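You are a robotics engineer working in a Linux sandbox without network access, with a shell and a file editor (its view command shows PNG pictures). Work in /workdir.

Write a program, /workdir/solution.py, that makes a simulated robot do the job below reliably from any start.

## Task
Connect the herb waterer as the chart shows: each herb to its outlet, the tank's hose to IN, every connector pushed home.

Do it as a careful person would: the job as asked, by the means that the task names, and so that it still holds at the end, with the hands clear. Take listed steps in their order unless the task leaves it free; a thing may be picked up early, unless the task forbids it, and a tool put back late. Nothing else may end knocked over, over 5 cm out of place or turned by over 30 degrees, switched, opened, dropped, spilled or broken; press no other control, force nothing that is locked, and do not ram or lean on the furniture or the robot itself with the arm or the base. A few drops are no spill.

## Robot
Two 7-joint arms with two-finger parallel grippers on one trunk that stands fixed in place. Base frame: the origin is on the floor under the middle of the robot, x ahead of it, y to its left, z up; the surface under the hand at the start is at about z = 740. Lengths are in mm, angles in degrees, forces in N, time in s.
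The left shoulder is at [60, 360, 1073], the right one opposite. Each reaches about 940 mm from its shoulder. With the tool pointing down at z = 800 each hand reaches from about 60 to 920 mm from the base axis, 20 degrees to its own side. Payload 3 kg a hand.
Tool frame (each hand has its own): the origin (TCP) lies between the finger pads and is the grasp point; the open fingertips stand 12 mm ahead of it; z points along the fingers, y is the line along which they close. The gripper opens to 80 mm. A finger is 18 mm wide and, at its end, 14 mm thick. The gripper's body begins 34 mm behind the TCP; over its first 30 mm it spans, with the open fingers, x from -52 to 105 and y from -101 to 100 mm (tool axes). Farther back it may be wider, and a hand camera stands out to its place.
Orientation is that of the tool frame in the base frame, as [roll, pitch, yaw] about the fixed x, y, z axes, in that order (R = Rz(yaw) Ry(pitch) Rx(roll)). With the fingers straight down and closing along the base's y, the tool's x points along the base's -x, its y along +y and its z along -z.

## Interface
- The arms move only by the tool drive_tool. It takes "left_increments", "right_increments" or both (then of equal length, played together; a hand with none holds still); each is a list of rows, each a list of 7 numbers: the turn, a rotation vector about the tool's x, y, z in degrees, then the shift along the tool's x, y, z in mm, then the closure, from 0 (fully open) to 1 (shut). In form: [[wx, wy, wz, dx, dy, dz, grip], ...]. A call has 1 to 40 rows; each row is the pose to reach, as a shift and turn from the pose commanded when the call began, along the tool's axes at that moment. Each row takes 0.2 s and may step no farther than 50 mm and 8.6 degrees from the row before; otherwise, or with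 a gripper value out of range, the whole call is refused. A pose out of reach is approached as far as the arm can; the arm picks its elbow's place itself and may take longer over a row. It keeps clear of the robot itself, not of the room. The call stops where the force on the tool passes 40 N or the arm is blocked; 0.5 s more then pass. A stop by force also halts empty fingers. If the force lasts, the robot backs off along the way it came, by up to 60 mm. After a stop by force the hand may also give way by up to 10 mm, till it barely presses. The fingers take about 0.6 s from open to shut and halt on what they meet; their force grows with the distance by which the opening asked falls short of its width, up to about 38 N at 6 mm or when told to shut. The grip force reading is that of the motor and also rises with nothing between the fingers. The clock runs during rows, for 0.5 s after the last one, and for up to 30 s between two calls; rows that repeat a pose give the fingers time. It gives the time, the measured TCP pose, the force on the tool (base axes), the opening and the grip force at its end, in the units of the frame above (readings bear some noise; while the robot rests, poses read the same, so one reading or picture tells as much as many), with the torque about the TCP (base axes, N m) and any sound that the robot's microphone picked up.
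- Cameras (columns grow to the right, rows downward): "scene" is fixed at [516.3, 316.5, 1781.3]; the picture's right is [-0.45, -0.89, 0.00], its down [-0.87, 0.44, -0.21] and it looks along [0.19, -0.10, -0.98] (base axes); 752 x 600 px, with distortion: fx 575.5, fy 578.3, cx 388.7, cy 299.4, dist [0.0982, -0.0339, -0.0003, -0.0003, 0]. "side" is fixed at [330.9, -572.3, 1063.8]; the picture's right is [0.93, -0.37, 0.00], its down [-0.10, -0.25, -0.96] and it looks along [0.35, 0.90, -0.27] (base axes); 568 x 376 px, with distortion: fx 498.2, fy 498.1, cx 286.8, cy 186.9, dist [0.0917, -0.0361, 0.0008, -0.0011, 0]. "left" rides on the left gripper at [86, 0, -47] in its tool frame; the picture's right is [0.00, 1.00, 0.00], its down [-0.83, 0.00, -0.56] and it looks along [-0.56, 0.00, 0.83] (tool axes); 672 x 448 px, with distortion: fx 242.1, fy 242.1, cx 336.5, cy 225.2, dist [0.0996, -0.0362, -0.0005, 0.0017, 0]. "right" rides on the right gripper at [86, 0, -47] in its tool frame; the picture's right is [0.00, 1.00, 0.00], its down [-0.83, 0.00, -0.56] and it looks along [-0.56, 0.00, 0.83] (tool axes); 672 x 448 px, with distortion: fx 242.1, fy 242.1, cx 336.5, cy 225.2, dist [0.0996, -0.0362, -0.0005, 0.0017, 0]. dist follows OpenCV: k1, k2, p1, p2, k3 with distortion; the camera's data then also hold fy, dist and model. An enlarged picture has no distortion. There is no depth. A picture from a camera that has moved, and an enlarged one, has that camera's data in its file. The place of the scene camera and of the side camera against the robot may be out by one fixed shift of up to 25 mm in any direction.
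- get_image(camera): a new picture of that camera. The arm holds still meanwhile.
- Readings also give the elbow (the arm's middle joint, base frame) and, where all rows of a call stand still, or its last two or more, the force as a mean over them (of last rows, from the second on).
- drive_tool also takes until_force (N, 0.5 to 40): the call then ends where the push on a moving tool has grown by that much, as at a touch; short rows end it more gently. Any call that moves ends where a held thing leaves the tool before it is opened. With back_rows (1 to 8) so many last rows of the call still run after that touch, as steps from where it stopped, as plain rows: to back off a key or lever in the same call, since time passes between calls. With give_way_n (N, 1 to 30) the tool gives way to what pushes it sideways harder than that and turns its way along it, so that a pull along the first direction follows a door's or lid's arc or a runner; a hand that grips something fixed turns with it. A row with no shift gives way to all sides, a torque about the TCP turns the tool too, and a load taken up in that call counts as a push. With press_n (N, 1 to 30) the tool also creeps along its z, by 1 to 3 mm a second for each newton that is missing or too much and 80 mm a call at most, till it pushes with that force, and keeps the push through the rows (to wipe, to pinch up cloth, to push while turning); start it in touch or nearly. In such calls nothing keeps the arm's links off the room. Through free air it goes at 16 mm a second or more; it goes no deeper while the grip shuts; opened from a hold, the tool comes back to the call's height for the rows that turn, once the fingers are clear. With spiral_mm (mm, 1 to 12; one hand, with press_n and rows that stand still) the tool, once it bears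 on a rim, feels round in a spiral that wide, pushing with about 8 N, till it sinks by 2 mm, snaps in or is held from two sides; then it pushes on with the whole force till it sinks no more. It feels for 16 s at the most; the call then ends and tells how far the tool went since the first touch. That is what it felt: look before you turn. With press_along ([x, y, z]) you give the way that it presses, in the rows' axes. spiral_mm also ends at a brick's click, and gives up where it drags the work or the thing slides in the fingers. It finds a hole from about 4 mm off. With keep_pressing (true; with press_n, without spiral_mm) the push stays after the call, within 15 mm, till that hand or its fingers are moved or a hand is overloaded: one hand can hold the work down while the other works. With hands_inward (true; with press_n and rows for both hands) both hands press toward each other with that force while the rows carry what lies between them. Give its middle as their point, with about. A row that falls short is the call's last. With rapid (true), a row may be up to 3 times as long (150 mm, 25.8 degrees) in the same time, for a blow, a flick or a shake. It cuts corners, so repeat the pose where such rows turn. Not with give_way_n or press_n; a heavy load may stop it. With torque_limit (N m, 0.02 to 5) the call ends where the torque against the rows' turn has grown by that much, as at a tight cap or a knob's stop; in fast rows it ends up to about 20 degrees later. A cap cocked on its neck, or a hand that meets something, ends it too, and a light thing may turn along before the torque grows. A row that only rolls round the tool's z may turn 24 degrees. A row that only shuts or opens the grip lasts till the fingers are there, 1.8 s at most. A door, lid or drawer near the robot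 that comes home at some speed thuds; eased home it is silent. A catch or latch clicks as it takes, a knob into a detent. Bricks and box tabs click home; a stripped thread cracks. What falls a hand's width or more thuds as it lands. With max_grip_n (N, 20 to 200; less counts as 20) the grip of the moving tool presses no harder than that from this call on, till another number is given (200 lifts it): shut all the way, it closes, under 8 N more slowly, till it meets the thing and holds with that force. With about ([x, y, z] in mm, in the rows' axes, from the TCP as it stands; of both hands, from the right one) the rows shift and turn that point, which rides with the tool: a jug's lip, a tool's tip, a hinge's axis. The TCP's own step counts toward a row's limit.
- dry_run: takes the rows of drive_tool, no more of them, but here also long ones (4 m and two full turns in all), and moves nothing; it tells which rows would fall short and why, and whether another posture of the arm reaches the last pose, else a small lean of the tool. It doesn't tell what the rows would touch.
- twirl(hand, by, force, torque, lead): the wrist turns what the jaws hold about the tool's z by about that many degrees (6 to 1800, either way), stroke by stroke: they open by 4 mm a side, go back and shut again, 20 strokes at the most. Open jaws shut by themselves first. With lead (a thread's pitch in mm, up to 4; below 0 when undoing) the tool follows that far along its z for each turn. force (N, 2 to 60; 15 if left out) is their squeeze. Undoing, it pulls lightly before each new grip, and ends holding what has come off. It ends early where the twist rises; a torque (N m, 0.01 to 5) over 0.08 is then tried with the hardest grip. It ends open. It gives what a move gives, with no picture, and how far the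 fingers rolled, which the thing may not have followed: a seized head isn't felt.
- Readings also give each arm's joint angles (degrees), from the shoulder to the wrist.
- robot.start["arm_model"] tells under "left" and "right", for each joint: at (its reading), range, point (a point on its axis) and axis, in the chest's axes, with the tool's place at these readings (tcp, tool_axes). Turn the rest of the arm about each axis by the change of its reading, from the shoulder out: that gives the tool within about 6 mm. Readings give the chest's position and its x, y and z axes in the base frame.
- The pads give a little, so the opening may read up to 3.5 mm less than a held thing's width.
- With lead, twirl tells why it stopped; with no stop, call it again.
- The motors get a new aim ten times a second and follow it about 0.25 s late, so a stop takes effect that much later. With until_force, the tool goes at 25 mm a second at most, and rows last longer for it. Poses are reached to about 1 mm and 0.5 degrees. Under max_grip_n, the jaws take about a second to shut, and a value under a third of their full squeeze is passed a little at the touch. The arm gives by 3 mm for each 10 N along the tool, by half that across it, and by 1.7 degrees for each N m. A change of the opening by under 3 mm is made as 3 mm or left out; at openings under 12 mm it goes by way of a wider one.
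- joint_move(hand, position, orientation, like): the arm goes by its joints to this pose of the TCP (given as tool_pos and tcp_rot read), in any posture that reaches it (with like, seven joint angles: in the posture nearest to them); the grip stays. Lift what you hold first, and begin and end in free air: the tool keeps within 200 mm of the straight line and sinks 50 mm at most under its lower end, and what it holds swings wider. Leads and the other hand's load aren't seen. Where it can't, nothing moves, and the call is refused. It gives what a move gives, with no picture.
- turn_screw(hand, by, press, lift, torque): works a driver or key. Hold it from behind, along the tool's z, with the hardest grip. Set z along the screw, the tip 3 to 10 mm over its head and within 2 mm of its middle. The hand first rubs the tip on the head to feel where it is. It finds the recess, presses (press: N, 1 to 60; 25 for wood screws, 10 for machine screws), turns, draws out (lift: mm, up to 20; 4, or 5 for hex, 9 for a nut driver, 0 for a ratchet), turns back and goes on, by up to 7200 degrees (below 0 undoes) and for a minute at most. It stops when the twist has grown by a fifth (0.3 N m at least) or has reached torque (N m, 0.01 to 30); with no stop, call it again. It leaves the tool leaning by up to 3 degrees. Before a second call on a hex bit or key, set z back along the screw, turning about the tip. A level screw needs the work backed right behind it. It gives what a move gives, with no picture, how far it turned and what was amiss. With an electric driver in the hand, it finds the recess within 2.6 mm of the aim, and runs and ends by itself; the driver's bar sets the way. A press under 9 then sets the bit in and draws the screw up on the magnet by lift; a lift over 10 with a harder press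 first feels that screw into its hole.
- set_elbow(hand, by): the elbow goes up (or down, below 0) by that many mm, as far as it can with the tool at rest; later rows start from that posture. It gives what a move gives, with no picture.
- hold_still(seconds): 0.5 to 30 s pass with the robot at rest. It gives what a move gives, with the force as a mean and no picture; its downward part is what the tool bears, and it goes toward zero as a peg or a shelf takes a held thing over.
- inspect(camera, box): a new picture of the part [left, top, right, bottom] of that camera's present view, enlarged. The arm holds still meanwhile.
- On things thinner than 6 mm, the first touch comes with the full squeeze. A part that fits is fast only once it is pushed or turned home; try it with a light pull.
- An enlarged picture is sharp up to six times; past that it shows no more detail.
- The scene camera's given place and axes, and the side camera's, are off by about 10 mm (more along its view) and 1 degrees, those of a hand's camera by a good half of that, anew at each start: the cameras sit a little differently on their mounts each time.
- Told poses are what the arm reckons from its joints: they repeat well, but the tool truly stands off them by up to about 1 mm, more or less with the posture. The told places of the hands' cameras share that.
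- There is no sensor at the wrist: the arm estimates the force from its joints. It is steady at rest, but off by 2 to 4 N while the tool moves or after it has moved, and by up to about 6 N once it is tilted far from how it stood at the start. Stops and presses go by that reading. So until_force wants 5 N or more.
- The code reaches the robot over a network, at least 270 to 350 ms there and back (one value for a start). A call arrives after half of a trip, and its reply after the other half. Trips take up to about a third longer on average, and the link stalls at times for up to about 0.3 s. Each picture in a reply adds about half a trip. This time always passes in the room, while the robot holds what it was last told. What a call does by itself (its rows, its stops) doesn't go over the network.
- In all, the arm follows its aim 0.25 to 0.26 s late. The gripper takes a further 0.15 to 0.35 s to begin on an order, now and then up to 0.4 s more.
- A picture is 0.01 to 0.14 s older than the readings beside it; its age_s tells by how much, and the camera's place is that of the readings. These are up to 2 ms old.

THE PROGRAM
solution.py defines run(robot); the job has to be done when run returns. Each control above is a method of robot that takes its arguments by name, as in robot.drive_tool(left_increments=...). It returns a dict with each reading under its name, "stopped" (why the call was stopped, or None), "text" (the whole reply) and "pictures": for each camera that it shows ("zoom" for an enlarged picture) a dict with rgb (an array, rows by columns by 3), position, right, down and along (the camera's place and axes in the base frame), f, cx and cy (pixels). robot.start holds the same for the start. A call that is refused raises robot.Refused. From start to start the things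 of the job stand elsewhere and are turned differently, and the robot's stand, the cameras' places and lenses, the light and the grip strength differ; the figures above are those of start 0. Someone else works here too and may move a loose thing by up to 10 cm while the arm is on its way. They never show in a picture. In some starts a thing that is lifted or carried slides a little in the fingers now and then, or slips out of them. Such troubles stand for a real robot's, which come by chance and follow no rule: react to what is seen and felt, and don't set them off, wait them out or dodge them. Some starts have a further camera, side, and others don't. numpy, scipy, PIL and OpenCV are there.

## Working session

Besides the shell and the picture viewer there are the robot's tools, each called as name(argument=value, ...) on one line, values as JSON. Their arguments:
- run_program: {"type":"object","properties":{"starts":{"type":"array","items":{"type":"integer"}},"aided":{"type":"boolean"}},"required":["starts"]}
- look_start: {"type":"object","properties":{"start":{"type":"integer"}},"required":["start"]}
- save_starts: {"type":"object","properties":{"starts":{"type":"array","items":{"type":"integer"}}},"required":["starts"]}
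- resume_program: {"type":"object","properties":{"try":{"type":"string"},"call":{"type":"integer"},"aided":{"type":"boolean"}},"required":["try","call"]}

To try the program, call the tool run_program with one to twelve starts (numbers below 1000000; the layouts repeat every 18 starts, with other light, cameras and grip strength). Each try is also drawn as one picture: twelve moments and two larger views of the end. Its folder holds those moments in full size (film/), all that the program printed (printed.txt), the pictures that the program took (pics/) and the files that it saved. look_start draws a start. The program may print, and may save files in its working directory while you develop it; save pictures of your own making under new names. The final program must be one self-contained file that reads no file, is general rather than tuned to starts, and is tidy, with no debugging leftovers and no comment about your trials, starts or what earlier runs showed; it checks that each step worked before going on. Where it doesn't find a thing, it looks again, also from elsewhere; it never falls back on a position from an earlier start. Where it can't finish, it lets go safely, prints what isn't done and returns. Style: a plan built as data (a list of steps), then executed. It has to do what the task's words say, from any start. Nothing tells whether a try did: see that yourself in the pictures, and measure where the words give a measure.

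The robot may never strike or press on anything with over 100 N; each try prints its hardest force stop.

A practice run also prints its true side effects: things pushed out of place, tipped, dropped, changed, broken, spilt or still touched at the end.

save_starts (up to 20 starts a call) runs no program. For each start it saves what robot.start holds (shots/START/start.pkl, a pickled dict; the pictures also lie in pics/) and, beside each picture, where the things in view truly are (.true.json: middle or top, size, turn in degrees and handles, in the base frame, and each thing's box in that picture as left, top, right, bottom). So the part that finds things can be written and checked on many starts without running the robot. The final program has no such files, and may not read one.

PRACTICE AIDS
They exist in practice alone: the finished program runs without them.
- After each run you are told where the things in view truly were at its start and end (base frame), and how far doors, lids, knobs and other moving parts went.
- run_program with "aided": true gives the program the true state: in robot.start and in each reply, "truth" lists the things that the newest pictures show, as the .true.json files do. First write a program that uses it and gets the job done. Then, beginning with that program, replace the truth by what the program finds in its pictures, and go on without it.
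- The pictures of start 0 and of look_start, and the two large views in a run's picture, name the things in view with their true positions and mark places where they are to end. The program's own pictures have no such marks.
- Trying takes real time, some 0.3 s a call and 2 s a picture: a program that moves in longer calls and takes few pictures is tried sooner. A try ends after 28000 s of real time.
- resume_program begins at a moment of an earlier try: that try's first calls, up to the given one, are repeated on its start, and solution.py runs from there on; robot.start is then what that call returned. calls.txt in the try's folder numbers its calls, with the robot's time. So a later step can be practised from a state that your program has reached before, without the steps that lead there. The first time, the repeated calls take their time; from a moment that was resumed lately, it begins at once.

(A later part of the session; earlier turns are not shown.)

View /workdir/tmp/a.png

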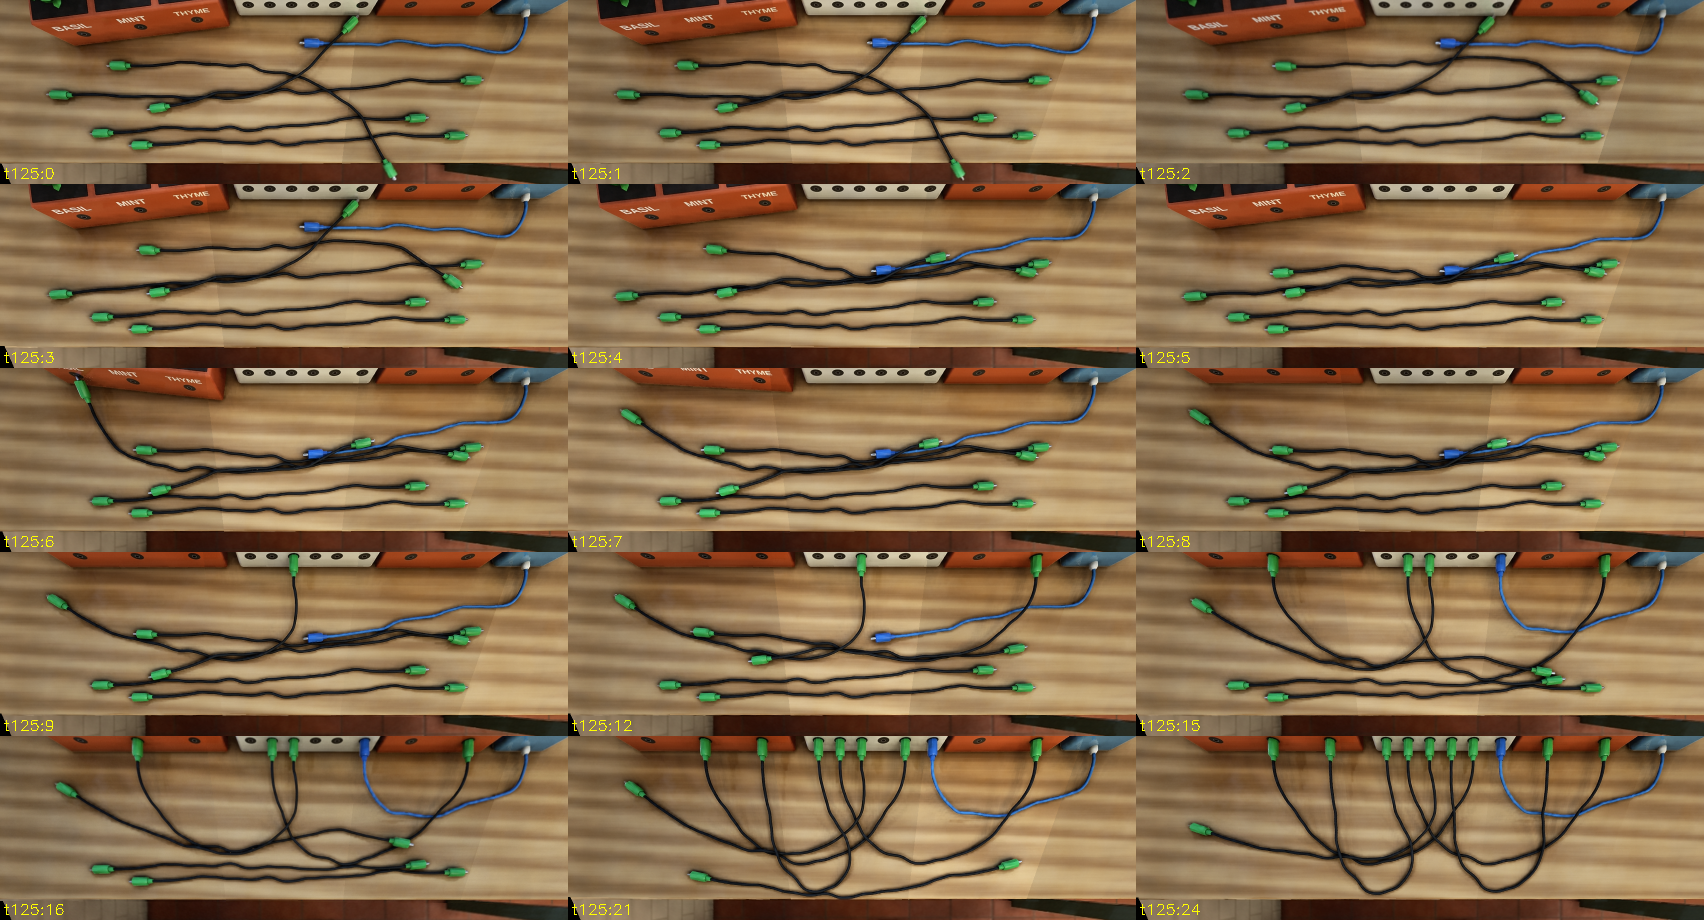

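```bash
cd /workdir && wc -l src/*.py && cat src/p6_skills.py
```

```text
    21 src/dev_head.py
    84 src/dev_tail.py
   347 src/p1_base.py
   172 src/p2_row.py
    96 src/p3_chart.py
   145 src/p4_conn.py
   114 src/p5_survey.py
   181 src/p5_trace.py
   629 src/p6_skills.py
   224 src/p7_plan.py
  2013 total


# ------------------------------------------------------------------ skills

# The hand leans back and grips a connector's rear, which keeps its motor out of the plants.
GRIP_TILT, GRIP_BACK = 28.0, 9.0
# Heights of the tool over the table: fingertips just over the table, or just over the tubes.
DEEP, HIGH = 15.7, 20.5
# The widest gap at which a connector counts as home.
FLUSH = 0.55
GRIP_OPENING, TUBE_OPENINGS = 22.0, (28.0, 15.0)
FINGER_WIDTH, FINGER_THICKNESS, FINGER_AHEAD = 18.0, 14.0, 12.0
FLYING_HEIGHT, CARRY_HEIGHT, CARRY_OUT = 170.0, 80.0, 135.0
PLANT_HEIGHT, TANK_HEIGHT, TANK_WIDTH = 150.0, 130.0, 105.0
# How far the tank may stand out and leave the hand room at the socket beside it.
TANK_LEEWAY = 22.0

# The places on the hand that come nearest to things, in the tool's frame.
CAMERA_POINTS = np.array([(x, y, z) for y in np.linspace(-24, 24, 7) for x, z in ((94, -45), (111, -66))], float)
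HAND_POINTS = np.array(
    [(x, y, z) for y in np.linspace(-101, 101, 21) for x, z in ((-13, -34), (13, -34), (-18, -42), (18, -42))]
    + [(-52, y, z) for y in (-40, 0, 40) for z in (-43, -81)] + list(CAMERA_POINTS)
    + [(x, y, FINGER_AHEAD) for y in np.linspace(-24, 24, 5) for x in (-9, 9)], float)


def finger_prints(pose, inner, outer):
    """Points that cover the fingertips' way, from `inner` to `outer` on both sides of the tool."""
    return pose.to_base([(x, side * y, FINGER_AHEAD) for x in np.linspace(-0.55, 0.55, 10) * FINGER_WIDTH
                         for y in np.linspace(inner, outer, 10) for side in (-1, 1)])


def gap_to(connector, points):
    """How far points are from a connector, seen from above."""
    offsets = (points - connector.position)[:, :2]
    along, across = offsets @ heading(connector.yaw)[:2], np.abs(offsets @ heading(connector.yaw + 90)[:2])
    return min(np.hypot(np.maximum(np.maximum(first - along, along - last), 0), np.maximum(across - half, 0)).min()
               for first, last, half in ((-FRONT, FRONT, HALF_WIDTH), (TAIL, FRONT + PIN_LENGTH, 3.0)))


@dataclass
class Grip:
    """How to take a connector: by its body, `back` behind its middle, or by its tube at a given pose."""
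    connector: Connector
    rise: float
    back: float = GRIP_BACK
    tilt: float = GRIP_TILT
    turn: float = 0.0
    on_tube: Pose = None
    opening: float = GRIP_OPENING
    arm: Arm = None

    def pose(self, connector=None):
        """The hand's pose, for the connector where it lies or in another place."""
        if self.on_tube:
            return self.on_tube.shifted(connector.position - self.connector.position) if connector else self.on_tube
        connector = connector or self.connector
        return Pose(connector.point(-self.back) + (self.rise - HALF_WIDTH) * UP, connector.yaw + self.turn, self.tilt)

    def holds(self):
        least, most = (2.0, 8.0) if self.on_tube else (12.0, 16.5)
        return least < self.arm.opening < most

    def check(self):
        if not self.holds():
            raise Trouble(f"the {self.arm.name} hand's opening of {self.arm.opening:.1f} mm shows a bad grip")


@dataclass
class Held:
    """A connector between the fingers: its middle in the tool's frame, and its pitch less the hand's tilt."""
    colour: str
    position: np.ndarray
    lean: float

    @classmethod
    def of(cls, connector, pose):
        return cls(connector.colour, pose.to_tool(connector.position), connector.pitch - pose.tilt)

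    def connector(self, pose):
        return Connector(self.colour, pose.to_base(self.position), pose.yaw, pose.tilt + self.lean, pose.roll)

    def pose_for(self, connector):
        """The hand's pose that puts it there, as nearly as the hand's camera and motor allow."""
        pose = Pose(np.zeros(3), connector.yaw, float(np.clip(-self.lean, GRIP_TILT - 4, GRIP_TILT + 7)))
        return pose.shifted(connector.point(FRONT + PIN_LENGTH) - self.connector(pose).point(FRONT + PIN_LENGTH))


class Worker:
    """The robot, what it knows of the equipment, and its skills."""

    def __init__(self, robot):
        link = Link(robot)
        self.arms = [Arm(link, name) for name in SIDE]
        self.active = None
        self.row = None
        self.boxes = []
        self.tank = np.zeros((0, 2))
        self.pushed_back = []
        self.plugged = {}
        self.tubes = []
        self.unpaired = []
        self.failed_at = []
        self.raked_at = []

    # Getting about.

    def rise(self, arm):
        safe = (self.row.table if self.row else NOMINAL_TABLE) + FLYING_HEIGHT
        if arm.pose.position[2] < safe - 40:
            arm.glide(arm.pose.at_height(safe))

    def park(self, arm):
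        rest = Pose(np.array([350.0, arm.side * 430.0, 1080.0]))
        if not arm.is_at(rest, 6.0):
            self.rise(arm)
            arm.swing(rest)

    def use(self, arm):
        """Clears the way for an arm by parking the other."""
        for other in self.arms:
            if other is not arm:
                self.park(other)
        self.active = arm
        return arm

    def fly(self, arm, pose):
        """Takes an empty hand to a pose, high over everything on the way."""
        self.rise(self.use(arm))
        arm.swing(pose.at_height(max(pose.position[2], self.row.table + FLYING_HEIGHT)))
        if not arm.is_at(pose, 6.0):
            arm.move(pose)

    def hand_is_clear(self, pose, margin=5.0):
        """Whether the hand keeps off the boxes, the tank, and the plugged connectors with their raised tubes."""
        out, along, height = (self.row.measure(pose.to_base(HAND_POINTS)) - [margin, 0.0, margin]).T
        tank_out, tank_left = self.tank.max(axis=0, initial=-np.inf)
        hits = (out < tank_out) & (height < TANK_HEIGHT) & (along < tank_left + 5 + margin)
        out, alongs = out - self.row.front_at(along), self.row.measure(self.row.sockets)[:, 1]
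        hits |= (out < 0) & (height < PLANT_HEIGHT) & (along < alongs[0] + 55 + margin)
        low = (out < 70) & (height < np.interp(out, [40, 70], [SOCKET_HEIGHT + HALF_WIDTH, 25.0]))
        for socket in self.plugged:
            hits |= low & (np.abs(along - alongs[socket]) < 8 + margin)
        return not hits.any()

    # Finding things.

    def find_sockets(self):
        """Finds the row of sockets and calibrates both hand cameras on it."""
        left = self.use(self.arms[0])
        line = []
        for x, y, z in ((400, 130, 1050), (330, 60, 1080), (450, 200, 1020), (330, 200, 1050)):
            pose = Pose(np.array([x, y, z], float), 0.0, 10.0)
            left.swing(pose)
            views = [left.look_at(np.array([x + 250, y + aside, NOMINAL_TABLE + 40]), 2) for aside in (-300, 0, 300)]
            line = socket_chain([point for view in views for point in spot_sockets(view, NOMINAL_TABLE)])
            if len(line) == SOCKET_COUNT:
                break
        else:
            raise Trouble(f"{len(line)} sockets are in sight, not {SOCKET_COUNT}")
        row, views = Row(line), {arm.name: [] for arm in self.arms}
        for shift in (0, 45, -45):
            for arm, middle, far in zip(self.arms, (60, -190), (230, -110)):
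                self.use(arm)
                for out, along, height, yaw, tilt, roll in (
                        (130, 0, 170, 0, -20, 0), (140, 0, 150, 0, 0, 0), (130, -120 * arm.side, 130, 35 * arm.side, 10, 0),
                        (130, 0, 140, 0, 10, 25), (130, 0, 140, 0, 10, -25), (100, 0, 100, 0, 20, 0),
                        (130, 120 * arm.side, 130, -35 * arm.side, 10, 0), (130, 0.8 * far, 130, 0, 20, 0),
                        (130, 1.25 * far, 130, 0, 20, 0)):
                    along += middle + shift
                    arm.swing(Pose(row.point(out + max(row.front_at(along), 0), along, height), row.yaw + yaw, tilt, roll))
                    views[arm.name].append(arm.look())
            fit = adjust_bundle(row, views)
            if fit:
                self.row, mounts = fit
                for arm in self.arms:
                    arm.mount = mounts[arm.name]
                return
        raise Trouble("the views of the sockets do not agree")

    def read_chart(self):
        """The sockets that the chart joins; they also tell which sockets share a box."""
        row, arm = self.row, self.arms[0]
        for out, along, height in ((150, 0, 340), (180, 40, 290), (130, -30, 370)):
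            self.fly(arm, Pose(row.point(out, along, height), row.yaw, 42.0))
            chart = arm.look_at(row.point(-180, 0, 170), 2)
            labels = []
            for middle in row.sockets + 25 * UP:
                if not any(view.shows([middle + 55 * row.left, middle - 55 * row.left], 15.0).all() for view in labels):
                    labels.append(arm.look_at(middle - 65 * row.left, 2.5))
            try:
                pairs, inlet = read_chart(chart, labels, row)
            except Trouble:
                continue
            is_pot = np.isin(np.arange(SOCKET_COUNT), [pot for pot, _ in pairs])
            self.boxes = [box.tolist() for box in np.split(np.arange(SOCKET_COUNT), np.flatnonzero(np.diff(is_pot)) + 1)]
            return pairs, inlet
        raise Trouble("the chart could not be read")

    def overlook(self):
        """Views of the whole table from above; they also tell where the boxes stand now."""
        row, arm = self.row, self.active
        pose = Pose(row.point(175, -10, 430), row.yaw, -8.0)
        arm = arm if arm.posture_for(pose) else self.arms[arm is self.arms[0]]
        self.fly(arm, pose)
        views = [arm.look()] + [arm.look_at(row.point(135, along, 0), 2.6) for along in (-400, -135, 135, 400)]
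        self.follow_boxes(views)
        return views

    def survey(self, views, open_sockets):
        """Maps the table and pairs the ends of the tubes that are meant for these sockets."""
        survey = Survey(views, self.row, self.plugged.values())
        ends = [*(self.plugged[socket] for socket in open_sockets if socket in self.plugged),
                *(each for each in survey.connectors if each.colour == "green")][:len(open_sockets) + 2]
        self.tank = survey.tank
        self.tubes = find_tubes(survey, ends, len(open_sockets), self.tubes) if open_sockets else []
        self.unpaired = [end for end in ends if not self.tube_of(end)]
        return survey

    def follow_boxes(self, views):
        """Notices where a box has been moved."""
        discs = np.array([disc for view in views for disc in spot_sockets(view, self.row.table)]).reshape(-1, 3)
        for box in self.boxes:
            others = np.delete(self.row.sockets, box, axis=0)
            own = discs[np.linalg.norm(discs[:, None] - others, axis=2).min(axis=1) > 12]
            places = match_box(self.row.sockets[box], [box.index(each) for each in self.free_sockets(box)], own)
            if np.linalg.norm(places - self.row.sockets[box], axis=1).max() > 5.0:
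                note("moved", box, (places - self.row.sockets[box]).T[:2].ravel())
                self.place_box(box, places)
                self.row = Row(self.row.sockets)
                self.pushed_back = [each for each in self.pushed_back if each != box]

    def place_box(self, box, places):
        self.row.sockets[box] = places
        for socket, connector in self.plugged.items():
            vars(connector).update(vars(self.home_of(socket, connector.colour)))

    def free_sockets(self, box):
        return [socket for socket in box if socket not in self.plugged]

    def box_of(self, socket):
        return next(box for box in self.boxes if socket in box)

    def home_of(self, socket, colour):
        """A connector as it sits in a socket."""
        box = self.box_of(socket)
        yaw = Row(self.row.sockets[box]).yaw if len(box) > 1 else self.row.yaw
        return Connector(colour, self.row.sockets[socket] - FRONT * heading(yaw), yaw)

    # Choosing how.

    def arms_for(self, pose):
        """The arms that reach a pose, the one that is more at ease there first."""
        return sorted((arm for arm in self.arms if arm.posture_for(pose)), key=lambda arm: arm.strain(pose))

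    def has_room(self, grip, survey):
        """Whether the hand can come down and shut there without meeting anything else."""
        pose, half = grip.pose(), TUBE_RADIUS if grip.on_tube else HALF_WIDTH
        outer = grip.opening / 2 + FINGER_THICKNESS
        prints, camera = finger_prints(pose, half + 2.5, outer), pose.to_base(CAMERA_POINTS)
        others = [other for other in survey.connectors if other is not grip.connector or grip.on_tube]
        low = np.vstack([prints, camera[camera[:, 2] < self.row.table + 2 * HALF_WIDTH + 0.5]])
        if any(gap_to(other, low) < 0.5 for other in others) or not self.hand_is_clear(pose):
            return False
        if not grip.on_tube and survey.cords_at(finger_prints(pose, 0.0, 4.0) * [1, 1, 0] + (self.row.table + 14) * UP) > 10:
            return False
        return grip.rise == HIGH or survey.cords_at(prints) <= 3

    def workable(self, grips, survey):
        """Those of the grips that there is room for, once for each arm that reaches them."""
        for grip in grips:
            place = grip.pose().position
            if all(np.linalg.norm(place - failed) > 6.0 for failed in self.failed_at) and self.has_room(grip, survey):
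                yield from (replace(grip, arm=arm) for arm in self.arms_for(grip.pose()))

    def direct_grip(self, connector, socket, survey):
        """The best grip by a hand that can take the connector straight to the socket, or None."""
        home = self.home_of(socket, connector.colour)
        grips = self.workable([Grip(connector, DEEP), Grip(connector, HIGH, GRIP_BACK - 1.5)], survey)
        return next((grip for grip in grips if grip.arm.posture_for(grip.pose(home).shifted(5 * home.axis))), None)

    def tube_grips(self, connector, path):
        """The grips along these points of a connector's tube."""
        for before, point, after, turn in ((*points, turn) for points in zip(path, path[2:], path[4:]) for turn in (0, 180)):
            pose = Pose(point, bearing(before - after) + turn, 12.0).at_height(self.row.table + 14.4)
            for opening in TUBE_OPENINGS:
                yield Grip(connector, DEEP, on_tube=pose.shifted(-1.0 * heading(pose.yaw)), opening=opening)

    def any_grips(self, connector, survey):
        """The grips by which a connector can at least be moved: on its body, then on its tube."""
        grips = [Grip(connector, rise, back if turn == 0 else -back, 20.0, turn)
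                 for back in (3.0, -4.0, 9.0, -11.0) for rise in (DEEP, HIGH) for turn in (0.0, 180.0)]
        return self.workable([*grips, *self.tube_grips(connector, self.path_of(connector, survey)[2:54])], survey)
< truncated lines 305-390 >
...     self.failed_at.clear()
        return connector

    def carry(self, grip, pose):
        """Lifts a gripped connector and takes it to a pose, as near the boxes as the hand's body allows,
        so that its tube bows out no farther than it must."""
        arm, row = grip.arm, self.row
        start, goal = row.measure([arm.pose.position, pose.position])
        lead = np.clip(goal[1] - start[1], -50, 50) * (1.0 if start[0] < CARRY_OUT + 25 else 0.3)
        arm.move(arm.pose.at_height(row.table + CARRY_HEIGHT), speed=80.0)
        grip.check()
        for out, detour in product(np.arange(CARRY_OUT, CARRY_OUT + 80, 15), (0, 1)):
            way = [replace(arm.pose, position=row.point(out, start[1] + lead, CARRY_HEIGHT)),
                   *[replace(pose, position=row.point(out, goal[1], CARRY_HEIGHT))] * detour,
                   pose.at_height(row.table + CARRY_HEIGHT)]
            if all(self.hand_is_clear(a.toward(b, part), 8.0) for a, b in zip(way, way[1:]) for part in np.arange(0, 0.9, 0.1)):
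                break
        note("carry", out, detour)
        arm.move(*way, pose, speed=120.0)
        grip.check()

    def sight(self, grip, held, socket):
        """Measures, from both sides of the socket, where its box stands now and how the connector is held."""
        arm, home, box = grip.arm, self.home_of(socket, held.colour), self.box_of(socket)
        hover = held.pose_for(home).shifted(-40 * home.axis + 30 * UP)
        aside = 32 * self.row.left * np.sign((arm.pose.position - hover.position) @ self.row.left)
        self.carry(grip, hover.shifted(aside))
        views = [arm.look_at(home.point(FRONT), 1.4)]
        arm.move(hover.shifted(-aside), speed=100.0)
        views.append(arm.look_at(home.point(FRONT), 1.4))
        old = self.row.sockets[socket].copy()
        self.place_box(box, follow_box(self.row, box, self.free_sockets(box), views))
        guess = held.connector(arm.pose)
        connector, agreeing = fit_connector(guess, [arm.look_at(guess.position, 3)], [0.15, 1, 2, 0.5, 4, 1])
        note("held", connector.position - guess.position, wrap(connector.yaw - guess.yaw), connector.pitch, guess.pitch, agreeing,
             "box", self.row.sockets[socket] - old, wrap(self.home_of(socket, "").yaw - home.yaw))
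        grip.check()
        if agreeing < 0.45 or abs(connector.pitch) > 12:
            raise Trouble("the connector has slipped in the fingers")
        return Held.of(connector, arm.pose)

    @staticmethod
    def push(arm, pose, axis, force):
        """Pushes along an axis with this force at most and tells how far short of a pose the tool ends."""
        short = (pose.position - arm.pose.position) @ axis
        arm.shift(np.linspace(0, short + 24, 41)[1:, None] * axis, until_force=force)
        note("push", force, [l for l in arm.link.readings["text"].split("\n") if l.startswith("heard")], arm.pose.position - pose.position, arm.pose.tilt - pose.tilt, arm.force, arm.reading("moment"))
        return (pose.position - arm.pose.position) @ axis

    def plug(self, grip, socket):
        """Takes a connector to a socket and pushes it home."""
        arm, lying = grip.arm, self.take(grip)
        held = Held.of(lying, arm.pose)
        held = self.sight(grip, replace(held, position=held.position * [1, 0, 1]), socket)
        home = self.home_of(socket, held.colour)
        pose = held.pose_for(home)
        arm.glide(pose.shifted(-18 * home.axis + 24 * UP), pose.shifted(-15 * home.axis), speed=60.0)
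        if np.linalg.norm(arm.force) > 12.0:
            arm.glide(pose.shifted(-40 * home.axis + 40 * UP), speed=60.0)
            raise Trouble("something is in the hand's way before the socket")
        arm.settle(pose.shifted(-12 * home.axis))
        if self.push(arm, pose, home.axis, 30.0) > PIN_LENGTH - 3.5:
            arm.shift([np.zeros(3)] * 3, press_n=12.0, spiral_mm=4.0, press_along=(home.axis @ arm.pose.axes).tolist())
            note("spiral", arm.pose.position - pose.position, arm.link.readings["text"][:300])
            if self.push(arm, pose, home.axis, 28.0) > PIN_LENGTH - 3.5:
                arm.glide(arm.pose.shifted(-15 * home.axis), speed=30.0)
                raise Trouble("the pin does not go into the socket")
        self.plugged[socket] = home
        self.release(arm, home)
        return home

    @staticmethod
    def release(arm, home):
        arm.set_opening(GRIP_OPENING)
        arm.glide(arm.pose.shifted(25 * UP - 4 * home.axis), speed=50.0)

    def gap_at(self, arm, home):
        """Looks, if need be again from elsewhere, how far a plugged connector stands off its socket,
        and where that socket is now."""
        for back, height, tilt in ((45, 95, 10.0), (30, 125, 5.0)):
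            pose = Pose(home.point(-back) + height * UP, home.yaw, tilt)
            if np.linalg.norm(arm.pose.position - pose.position) < 150:
                arm.glide(arm.pose.at_height(max(arm.pose.position[2], home.position[2] + 60)), pose, speed=150.0)
            if not arm.is_at(pose, 6.0):
                self.park(arm)
                self.fly(arm, pose)
            found = gap_at_socket(arm.look_at(home.point(FRONT), 4), home)
            note("gap", found and found[0], found and found[1] - home.point(FRONT))
            if found:
                return found
        return None, None

    def seat(self, socket):
        """Makes sure that a plugged connector is home. One that is not hangs down a little, so it is
        gripped as it hangs, levelled and pushed again."""
        home = self.plugged[socket]
        grip = Grip(home, DEEP - 1.0)
        grip.arm = arm = self.use(next((arm for arm in (self.active, *self.arms)
                                        if arm.posture_for(grip.pose().shifted(5 * home.axis))), self.active))
        arm.asked_opening = GRIP_OPENING
        for more_droop, force in ((0.0, 33.0), (1.0, 36.0), (-1.5, 38.0), (2.0, 38.0), (None, None)):
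            gap, place = self.gap_at(arm, home)
            if gap is None:
                del self.plugged[socket]
                raise Trouble("the connector has not stayed in its socket")
            if np.linalg.norm(place - home.point(FRONT)) > 2.0:
                home.position = place - FRONT * home.axis
            if gap < FLUSH:
                return
            if force is None:
                raise Trouble(f"the connector stays {gap:.1f} mm short of home")
            droop = more_droop + (np.clip(4.3 * gap, 3.0, 6.0) if gap < 3.0 else 3.0)
            hanging = replace(home, position=home.point(FRONT - gap + 0.5) - FRONT * heading(home.yaw, droop), pitch=droop)
            start = replace(grip.pose(hanging), tilt=GRIP_TILT + droop)
            arm.move(start.shifted(30 * UP), speed=100.0)
            arm.glide(start, speed=30.0, until_force=12.0)
            arm.set_opening(0.0)
            note("regrip", arm)
            if grip.holds():
                arm.glide(grip.pose().shifted((0.5 - gap) * home.axis))
                self.push(arm, grip.pose(), home.axis, force)
            self.release(arm, home)

    def let_go(self, arm):
        """Puts down whatever a hand may hold and raises it."""
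        if 2.0 < arm.opening < 17.0 and arm.asked_opening == 0.0:
            out, along, height = self.row.measure(arm.pose.position)
            if height > 30:
                arm.glide(replace(arm.pose, position=self.row.point(max(out, CARRY_OUT - 20), along, height)), speed=80.0)
                arm.glide(arm.pose.at_height(self.row.table + HIGH + 1.0), speed=60.0, until_force=12.0)
        arm.set_opening(max(GRIP_OPENING, arm.opening + 4.0))
        arm.glide(arm.pose.at_height(max(arm.pose.position[2], self.row.table + 120)), speed=80.0)

    def rake(self, connector, arm, start):
        """Draws a connector that lies too near the boxes for the hand out toward the robot."""
        row = self.row
        stroke = np.clip(135 - row.measure(connector.position)[0], 25, 80) + 6
        self.raked_at.append((connector.position, start.position))
        arm.asked_opening = 0.0
        self.fly(arm, start.shifted(45 * UP))
        if arm.glide(start, speed=30.0, until_force=10.0) and arm.pose.position[2] > start.position[2] + 8.0:
            raise Trouble("the fingers came down on something")
        arm.glide(arm.pose.shifted(-stroke * row.inward), speed=50.0)
        arm.move(arm.pose.shifted(3 * row.inward + 50 * UP), speed=80.0)

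    def relay(self, grip, new):
        """Lays a connector in a new place."""
        arm = grip.arm
        self.take(grip)
        pose = replace(grip.pose(new), yaw=arm.pose.yaw + wrap(new.yaw - grip.connector.yaw))
        lift = (10.0 if grip.on_tube else 25.0) * UP
        arm.move(arm.pose.shifted(lift), pose.shifted(lift), speed=80.0)
        arm.glide(pose.shifted(2.0 * UP), speed=30.0, until_force=12.0)
        self.let_go(arm)

    def move_aside(self, connector, grips, survey, socket=None):
        """Lays a connector in a free place, if one of the grips allows that, and tells whether it did."""
        for grip in islice(grips, 6):
            new = self.free_place(grip, survey, socket)
            if new:
                note("relay", socket, grip.arm.name, grip.rise, grip.back, grip.turn, bool(grip.on_tube), self.row.measure(grip.pose().position), self.row.measure(new.position), new.yaw)
                self.relay(grip, new)
                vars(connector).update(vars(new))
                return True
        return False

    def make_ready(self, connector, socket, survey):
        """Moves a connector that cannot be plugged in as it lies, or else the neighbour that hems it in."""
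        beside_boxes = not self.hand_is_clear(Grip(connector, HIGH).pose(), 7.0) and abs(connector.axis @ self.row.left) > 0.6
        if beside_boxes and self.row.measure(connector.position)[0] < 160:
            start = self.rake_start(connector, survey)
            if start:
                note("rake", self.row.measure(start[1].position), start[0].name)
                self.rake(connector, *start)
                return
        nearest = sorted(survey.connectors, key=lambda other: np.linalg.norm(other.position - connector.position))
        if not any(self.move_aside(each, self.any_grips(each, survey), survey, socket if each is connector else None)
                   for each in nearest[:3]):
            self.failed_at, self.raked_at = [], []
            raise Trouble("there is no room to take the connector")

    # Chores: each tells whether it found something to do.

    def push_box_back(self):
        """Pushes a box that stands out of line against the batten behind, so that it won't give way to a plug."""
        row = self.row
        outs = row.measure(row.sockets)[:, 0]
        for box in self.boxes:
            if outs[box].max() > 4.0 and box not in self.pushed_back and self.free_sockets(box):
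                self.pushed_back.append(box)
                middle = row.sockets[box].mean(axis=0)
                socket = min(self.free_sockets(box), key=lambda each: np.linalg.norm(row.sockets[each] - middle))
                touch = Pose(row.sockets[socket] - 14 * row.inward + 4 * UP, row.yaw, 33.0)
                arm = next(iter(self.arms_for(touch.shifted(40 * row.inward))), self.arms[0])
                arm.asked_opening = 0.0
                self.fly(arm, replace(touch, tilt=20.0).shifted(-25 * row.inward + 40 * UP))
                arm.glide(touch.shifted(-10 * row.inward), speed=80.0)
                note("push back", box, outs[box], arm)
                self.push(arm, touch.shifted(outs[socket] * row.inward), row.inward, 33.0)
                arm.glide(replace(arm.pose, tilt=25.0).shifted(-20 * row.inward + 10 * UP), speed=60.0)
                return True
        return False

    def push_tank_back(self, survey):
        """Pushes the tank back, once and not far, if it leaves the hand no room at the socket beside it."""
        row, arm = self.row, self.arms[1]
        outs, alongs = survey.tank.T
        left = alongs.max(initial=-np.inf)
        excess = outs[alongs > left - 40].max(initial=0.0) - row.front_at(left) - TANK_LEEWAY
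        if excess <= 0 or "tank" in self.pushed_back or len(row.sockets) - 1 in self.plugged:
            return False
        self.pushed_back.append("tank")
        touch = Pose(row.point(outs[alongs > left - 70].max() + 15, left - TANK_WIDTH / 2, 45), row.yaw, 39.0)
        arm.asked_opening = 0.0
        self.fly(arm, replace(touch, tilt=20.0).shifted(-40 * row.inward + 50 * UP))
        arm.glide(touch.shifted(-12 * row.inward), speed=60.0)
        arm.glide(touch.shifted(min(excess + 6, 42) * row.inward), speed=20.0, until_force=25.0)
        note("tank", excess, arm)
        arm.glide(replace(arm.pose, tilt=25.0).shifted(-40 * row.inward + 20 * UP), speed=60.0)
        return True

    def haul_in(self, survey):
        """Draws in a tube whose connector hangs over the table's edge, by swinging it round its other end."""
        row, path = self.row, hanging_tube(survey, self.unpaired)
        for grip in self.workable(self.tube_grips(None, path[:-16]), survey) if path is not None else ():
            start, pivot = grip.arm.posture_for(grip.pose()).at_height(row.table + 35), path[-10]
            for turn in sorted(range(-100, 101, 10), key=abs):
                arc = [replace(start, yaw=start.yaw + angle, position=pivot + Rotation.from_euler(
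                    "z", angle, degrees=True).apply(start.position - pivot)) for angle in np.linspace(0, turn, 5)]
                out, along, _ = row.measure(arc[-1].position)
                ends_as = grip.arm.posture_for(arc[-1])
                if out < CARRY_OUT and abs(along) < 430 and ends_as and abs(ends_as.yaw - arc[-1].yaw) < 1 and self.hand_is_clear(arc[-1]):
                    note("haul", grip.arm.name, row.measure([pivot, start.position, arc[-1].position]).ravel(), start.yaw, turn)
                    self.take(grip)
                    grip.arm.glide(*arc, speed=70.0)
                    note("hauled", grip.arm)
                    self.let_go(grip.arm)
                    return True
        return False

    def clear_edge(self, survey, chosen):
        """Draws in a loose tube whose middle is over the table's edge, or an end that the tube with the
        chosen connector could sweep off."""
        for tube in self.loose_tubes(survey):
            reach = (self.row.measure(tube.points)[:, 0].max() if len(tube.path)
                     else reach_of(self.row, *(end.point(TAIL) for end in tube.ends)))
            overhangs = reach > survey.edge - 3
            for end in sorted(tube.ends, key=lambda end: abs(self.row.measure(end.position)[1])):
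                if overhangs or (chosen not in tube.ends and self.row.measure(end.position)[0] > survey.edge - 25):
                    if self.move_aside(end, (grip for grip in self.any_grips(end, survey) if not grip.on_tube), survey):
                        return True
        return False
```

```bash
cd /workdir && cat src/p7_plan.py && cat src/dev_tail.py && cat build.sh
```

```text
# -------------------------------------------------------------------- plan

# In each round a step gets so many moves, and so many that fail; the job gets so many failures in all.
ROUNDS, MOVES, FAILURES, ALL_FAILURES = 2, 16, 4, 14


@dataclass(eq=False)
class Step:
    """One connection: the sockets that the ends of one tube, or the hose's one end, go into."""
    name: str
    colour: str
    sockets: tuple
    moves: int = 0
    failures: int = 0

    @property
    def is_given_up(self):
        return self.moves >= MOVES or self.failures >= FAILURES

    def other_socket(self, socket):
        return self.sockets[-1 - self.sockets.index(socket)]

    def is_plugged(self, worker):
        return all(socket in worker.plugged for socket in self.sockets)

    def boots(self, worker):
        return [worker.home_of(socket, self.colour).point(TAIL) for socket in self.sockets]


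def make_plan(pairs, inlet):
    """A step for each line of the chart, with its sockets from left to right."""
    pots = sorted(pot for pot, _ in pairs)
    outlets = sorted(outlet for _, outlet in pairs)
    return [*(Step(f"pot {pots.index(pot) + 1} to outlet {outlets.index(outlet) + 1} (from the left)",
                   "green", tuple(sorted((pot, outlet)))) for pot, outlet in pairs),
            Step("the tank's hose to IN", "blue", (inlet,))]


class Outlook:
    """Weighs the orders of the steps, and the tubes to use for them, by where their loops will lie:
    a loop should neither bury a connector that is still loose nor sweep a tube off the table.
    Places are given as (out, along)."""

    def __init__(self, worker, survey, plan):
        self.worker, self.survey, self.row, self.plan = worker, survey, worker.row, plan
        self.loops = {step: self.loop_of(step) for step in plan}
        self.hindrance, self.beginning = cache(self.hindrance), cache(self.beginning)
        self.sweeps, self.best = cache(self.sweeps), cache(self.best)

    def flat(self, points):
        return self.row.measure(points)[..., :2]

    def loop_of(self, step):
        ends, length = step.boots(self.worker), TUBE_LENGTH
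        if step.colour == "blue":
            ends, length = [*ends, self.row.point(30, self.flat(self.row.sockets[-1])[1] - 130, 0)], HOSE_LENGTH
        (out, along), (_, other_along) = self.flat(ends)
        angles = np.linspace(0, np.pi, 80)
        return np.column_stack([out + (reach_of(self.row, *ends, length) - out) * np.sin(angles),
                                along + (other_along - along) * (1 - np.cos(angles)) / 2])

    def beginning(self, step, tube):
        """The drawback of the better end to begin with, that end and its socket."""
        if step.colour == "blue":
            return 0.0, tube.ends[0], step.sockets[0]
        choices = []
        ends = sorted(tube.ends, key=lambda end: -end.position @ self.row.left)
        for end, socket, boot in zip(ends, step.sockets, step.boots(self.worker)):
            lying = tube.other_end(end).point(TAIL)
            overhang = max(reach_of(self.row, boot, lying, TUBE_LENGTH - 40) - self.survey.edge + 15, 0)
            upset = abs(np.linalg.norm(lying - boot) - (TUBE_LENGTH - 50))
            choices.append((3 * overhang + 0.1 * upset, end, socket))
        return min(choices, key=lambda choice: choice[0])

    def hindrance(self, step, tube, earlier):
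        """How much an earlier step's loop would cover the tube's ends where they are to be taken, and
        how much it would hook the tube when its last end is carried back along it."""
        loop, (_, first, socket) = self.loops[earlier], self.beginning(step, tube)
        anchor, goal = self.flat(self.row.sockets[[socket, step.other_socket(socket)]])[:, 1]
        places = self.flat([first.position, tube.other_end(first).position])
        places[1, 1] = np.clip(places[1, 1], anchor - TUBE_LENGTH + 75, anchor + TUBE_LENGTH - 75)
        raked = np.maximum(places, [CARRY_OUT, -np.inf])
        gaps = np.linalg.norm(np.stack([places, raked])[:, :, None] - loop, axis=3).min(axis=(0, 2))
        out, along = self.flat(tube.points).T
        depth = np.interp(along, loop[::-1, 1], loop[::-1, 0], -np.inf, -np.inf) - out
        passed = depth[(along - places[1, 1]) * (along - goal) < 0]
        hooked = np.clip((passed.max() + 15) / 80, 0, 1) if np.any(passed < 15) else 0.0
        if "blue" in (step.colour, earlier.colour):
            return 1.5 * np.clip((45 - gaps) / 25, 0, 1), 120 * hooked
        return np.clip((45 - gaps) / 25, 0, 1), 12 * hooked + 25 * (max(depth.max(), 0) / 150) ** 2

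    def sweeps(self, step, tube, other):
        """The drawback of this tube's loop pushing another tube toward the table's edge."""
        loop, own = self.loops[step], self.flat(tube.points)
        out, along = self.flat(other.points).T
        outside = out > np.interp(along, *own[np.argsort(own[:, 1])].T[::-1]) - 10
        if "blue" in (step.colour, other.ends[0].colour) or not np.any(
                outside & (along < loop[0, 1] + 100) & (along > loop[-1, 1] - 100)):
            return 0.0
        return 200.0 if loop[:, 0].max() > self.survey.edge - 40 else 3.0

    def best(self, steps, tubes):
        """The least drawback of making these steps with these tubes, and the steps in that order with their tubes."""
        earlier = [step for step in self.plan if step not in steps and (step.is_plugged(self.worker) or not step.is_given_up)]
        choices = []
        for step, tube in product(steps, tubes):
            if step.colour == tube.ends[0].colour:
                hindrances = [self.hindrance(step, tube, each) for each in earlier]
                covered = sum((cover for cover, _ in hindrances), np.zeros(2))
                later, order = self.best(tuple(each for each in steps if each is not step),
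                                         tuple(each for each in tubes if each is not tube))
                drawback = (self.beginning(step, tube)[0] + 15 * np.sum(covered + covered ** 2)
                            + sum(hook for _, hook in hindrances)
                            + sum(self.sweeps(step, tube, other) for other in tubes if other is not tube)
                            + 0.5 * len(tubes) * max(15 - tube.sureness, 0))
                choices.append((drawback + later, [(step, tube), *order]))
        return min(choices, key=lambda choice: choice[0], default=(0.0, []))


def pending(worker, plan):
    """The steps that are still to be worked on, any that is begun first."""
    steps = [step for step in plan if not step.is_plugged(worker) and not step.is_given_up]
    return sorted(steps, key=lambda step: not set(step.sockets) & set(worker.plugged))


def next_move(worker, survey, plan):
    """The step to go on with, its connector and its socket."""
    steps = pending(worker, plan)
    for socket in set(steps[0].sockets) & set(worker.plugged):
        done = worker.plugged[socket]
        tube = worker.tube_of(done)
        if not tube or tube.other_end(done) not in survey.connectors:
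            raise Trouble("the tube's other end is not in sight")
        return steps[0], tube.other_end(done), steps[0].other_socket(socket)
    hoses = [Tube((end, end), NO_PATH, first_stretch(survey, end)) for end in survey.connectors if end.colour == "blue"]
    outlook = Outlook(worker, survey, plan)
    drawback, order = outlook.best(tuple(steps), (*worker.loose_tubes(survey), *hoses))
    if not order:
        raise Trouble("no loose tube is in sight")
    note("ORDER", round(drawback), [(step.sockets, round(worker.row.measure(tube.points)[:, 0].mean())) for step, tube in order])
    return order[0][0], *outlook.beginning(*order[0])[1:]


def look_round(worker, plan):
    """Surveys the table; gives None instead if something had to be put right first."""
    views = worker.overlook()
    if worker.push_box_back():
        return None
    survey = worker.survey(views, [socket for step in plan if step.colour == "green" and not step.is_plugged(worker)
                                   for socket in step.sockets])
    return None if worker.push_tank_back(survey) or worker.haul_in(survey) else survey


def advance(worker, survey, connector, socket):
    """Plugs a connector in and sees that it is home, or else makes that possible and safe."""
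    if connector.colour == "green" and worker.clear_edge(survey, connector):
        return
    grip, tube = worker.direct_grip(connector, socket, survey), worker.tube_of(connector)
    if grip is None:
        worker.make_ready(connector, socket, survey)
        return
    home = worker.plug(grip, socket)
    if tube:
        tube.ends = tuple(home if end is connector else end for end in tube.ends)
    worker.seat(socket)


def connect(worker, plan):
    """Works on the steps until they are plugged or given up."""
    while pending(worker, plan) and sum(step.failures for step in plan) < ALL_FAILURES:
        step = pending(worker, plan)[0]
        try:
            survey = look_round(worker, plan)
            if survey:
                step, connector, socket = next_move(worker, survey, plan)
                note("MOVE", step.name[:17], socket, worker.row.measure(connector.position), round(connector.yaw), [round(t.sureness) for t in worker.tubes], len(survey.connectors), survey.edge)
                advance(worker, survey, connector, socket)
        except Trouble as trouble:
            print(f"{step.name}: {trouble}")
            step.failures += 1
            worker.let_go(worker.active)
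        step.moves += 1
        if step.is_plugged(worker):
            ends = {worker.plugged[socket] for socket in step.sockets}
            worker.tubes = [tube for tube in worker.tubes if not ends & set(tube.ends)]


def is_home(worker, step):
    """Checks a step's connectors, and pushes one again that has come loose."""
    try:
        for socket in step.sockets:
            if socket in worker.plugged:
                worker.seat(socket)
    except Trouble as trouble:
        print(f"{step.name}: {trouble}")
        worker.let_go(worker.active)
        return False
    return step.is_plugged(worker)


def execute(worker, plan):
    """Makes the connections and then checks every one; gives the steps that are not done."""
    for _ in range(ROUNDS):
        connect(worker, plan)
        left_over = [step for step in plan if not is_home(worker, step)]
        if not left_over or sum(step.failures for step in plan) >= ALL_FAILURES:
            break
        plan = [replace(step, moves=0, failures=0) for step in plan]
    return left_over


def run(robot):
    worker = Worker(robot)
    try:
        worker.find_sockets()
        pairs, inlet = worker.read_chart()
        left_over = execute(worker, make_plan(pairs, inlet))
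        print("Not done: " + "; ".join(step.name for step in left_over) if left_over else "All connectors are home.")
    except Trouble as trouble:
        print(f"Not done: {trouble}")
    for arm in worker.arms:
        worker.park(arm)

# ---- development only
import pickle, time, traceback, sys
np.set_printoptions(precision=1, suppress=True, linewidth=220)
LOG, NOTES, EVENTS, W = [], {}, [], [None]
_corrected = Arm.corrected
def _logged(self, picture):
    view = _corrected(self, picture)
    f = sys._getframe(2)
    while f.f_code.co_name.startswith('<'): f = f.f_back
    w = W[0]
    LOG.append(dict(hand=self.name, tag=f.f_code.co_name, view={k: v for k, v in vars(view).items() if k != 'rgb'},
                    pose=vars(self.pose), opening=self.opening, clock=self.link.readings.get('clock'), truth=self.link.readings.get('truth'),
                    calls=CALLS[0], sockets=None if w.row is None else w.row.sockets.copy(), plugged={k: c.colour for k, c in w.plugged.items()}))
    return view
Arm.corrected = _logged
CALLS = [0]
LIMIT = 2200
_call = Link.call
def _counted(self, control, **a):
    CALLS[0] += 1
    if W[0].arms[0].link.readings['clock'] > LIMIT: raise SystemError('time limit')
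    r = _call(self, control, **a)
    if control not in ('inspect', 'get_image'):
        h = 'right' if 'right_increments' in a or a.get('hand') == 'right' else 'left'
        extra = [l for l in r['text'].split('\n') if not l.startswith(('left_', 'right_', 'chest', 'clock', 'truth'))]
        f = sys._getframe(1); names = []
        while f and len(names) < 5: names.append(f.f_code.co_name); f = f.f_back
        TRACE.append(f"{CALLS[0]} t{r.get('clock')} {'<'.join(names)} {h} {r.get(h+'_tool_pos')} {r.get(h+'_tcp_rot')} F{r.get(h+'_force')} o{r.get(h+'_opening')} J{r.get(h+'_joint angles')} E{r.get(h+'_elbow')} {r.get('stopped')} {' '.join(extra)[:400]}")
    return r
TRACE = []
Link.call = _counted
def _fmt(x):
    if isinstance(x, Arm):
        return f"{x.name} {W[0].row.measure(x.pose.position)} {x.pose.angles} F{x.force} o{x.opening}"
    if isinstance(x, dict): return ' '.join(_fmt(v) for v in x.values())
    if isinstance(x, float): return f"{x:.2f}"
    return str(x)
def note(*a):
    line = f"[{CALLS[0]} p{len(LOG)} t{W[0].arms[0].link.readings['clock']:.0f}] " + ' '.join(_fmt(x) for x in a)
    EVENTS.append(line)
_print = print
def print(*a):
    note('PRINT', *a); _print(*a)
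_init = Worker.__init__
RESUME = None
def _winit(self, robot):
    W[0] = self
    if not RESUME:
        _init(self, robot)
        NOTES['first'] = {a.name: (vars(a.first_pose), vars(a.first_view)) for a in self.arms}
        return
    old = pickle.load(open(f'/workdir/runs/{RESUME[0]}/log.pkl', 'rb')); n = old['notes']
    s0 = pickle.load(open('/workdir/shots/0/start.pkl', 'rb'))
    robot.start['pictures'] = s0['pictures']
    _init(self, robot)
    for a in self.arms:
        a.mount = n['mounts'][a.name]
        if 'first' in n: a.first_pose, a.first_view = Pose(**n['first'][a.name][0]), View(**n['first'][a.name][1])
        else: a.first_pose = Pose(np.zeros(3))
        if a.opening < 17: a.asked_opening = 0.0
    NOTES['first'] = {a.name: (vars(a.first_pose), vars(a.first_view)) for a in self.arms}
    self.row, self.boxes = Row(n['sockets'].copy()), [[0, 1, 2], [3, 4, 5, 6, 7, 8], [9, 10]]
    last = [e for e in old['log'] if e['calls'] <= RESUME[1]][-1]
    self.active = self.arms[last['hand'] == 'right']
    if 'sockets' in last: self.row.sockets[:] = last['sockets']
    self.plugged = {k: self.home_of(k, c) for k, c in last['plugged'].items()}
    self.find_sockets = lambda: None
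    self.read_chart = lambda: ([(0, 5), (1, 7), (2, 3), (9, 6), (10, 4)], 8)
    CALLS[0] = RESUME[1]
Worker.__init__ = _winit
_run = run
EXPERIMENT = None
def run(robot):
    try:
        (EXPERIMENT or _run)(robot)
    except Exception:
        print(traceback.format_exc())
    finally:
        w = W[0]
        if w.row is not None: NOTES.update(sockets=next((e['sockets'] for e in LOG if e['sockets'] is not None), w.row.sockets), mounts={a.name: a.mount for a in w.arms})
        pickle.dump(dict(log=LOG, notes=NOTES), open('log.pkl', 'wb'))
        open('trace.txt', 'w').write('\n'.join(TRACE) + '\n')
        open('events.txt', 'w').write('\n'.join(EVENTS) + '\n')
cd /workdir; cat src/p*.py src/dev_tail.py > solution.py; python -c "import ast;ast.parse(open('solution.py').read())"; python -m pyflakes solution.py 2>/dev/null
```

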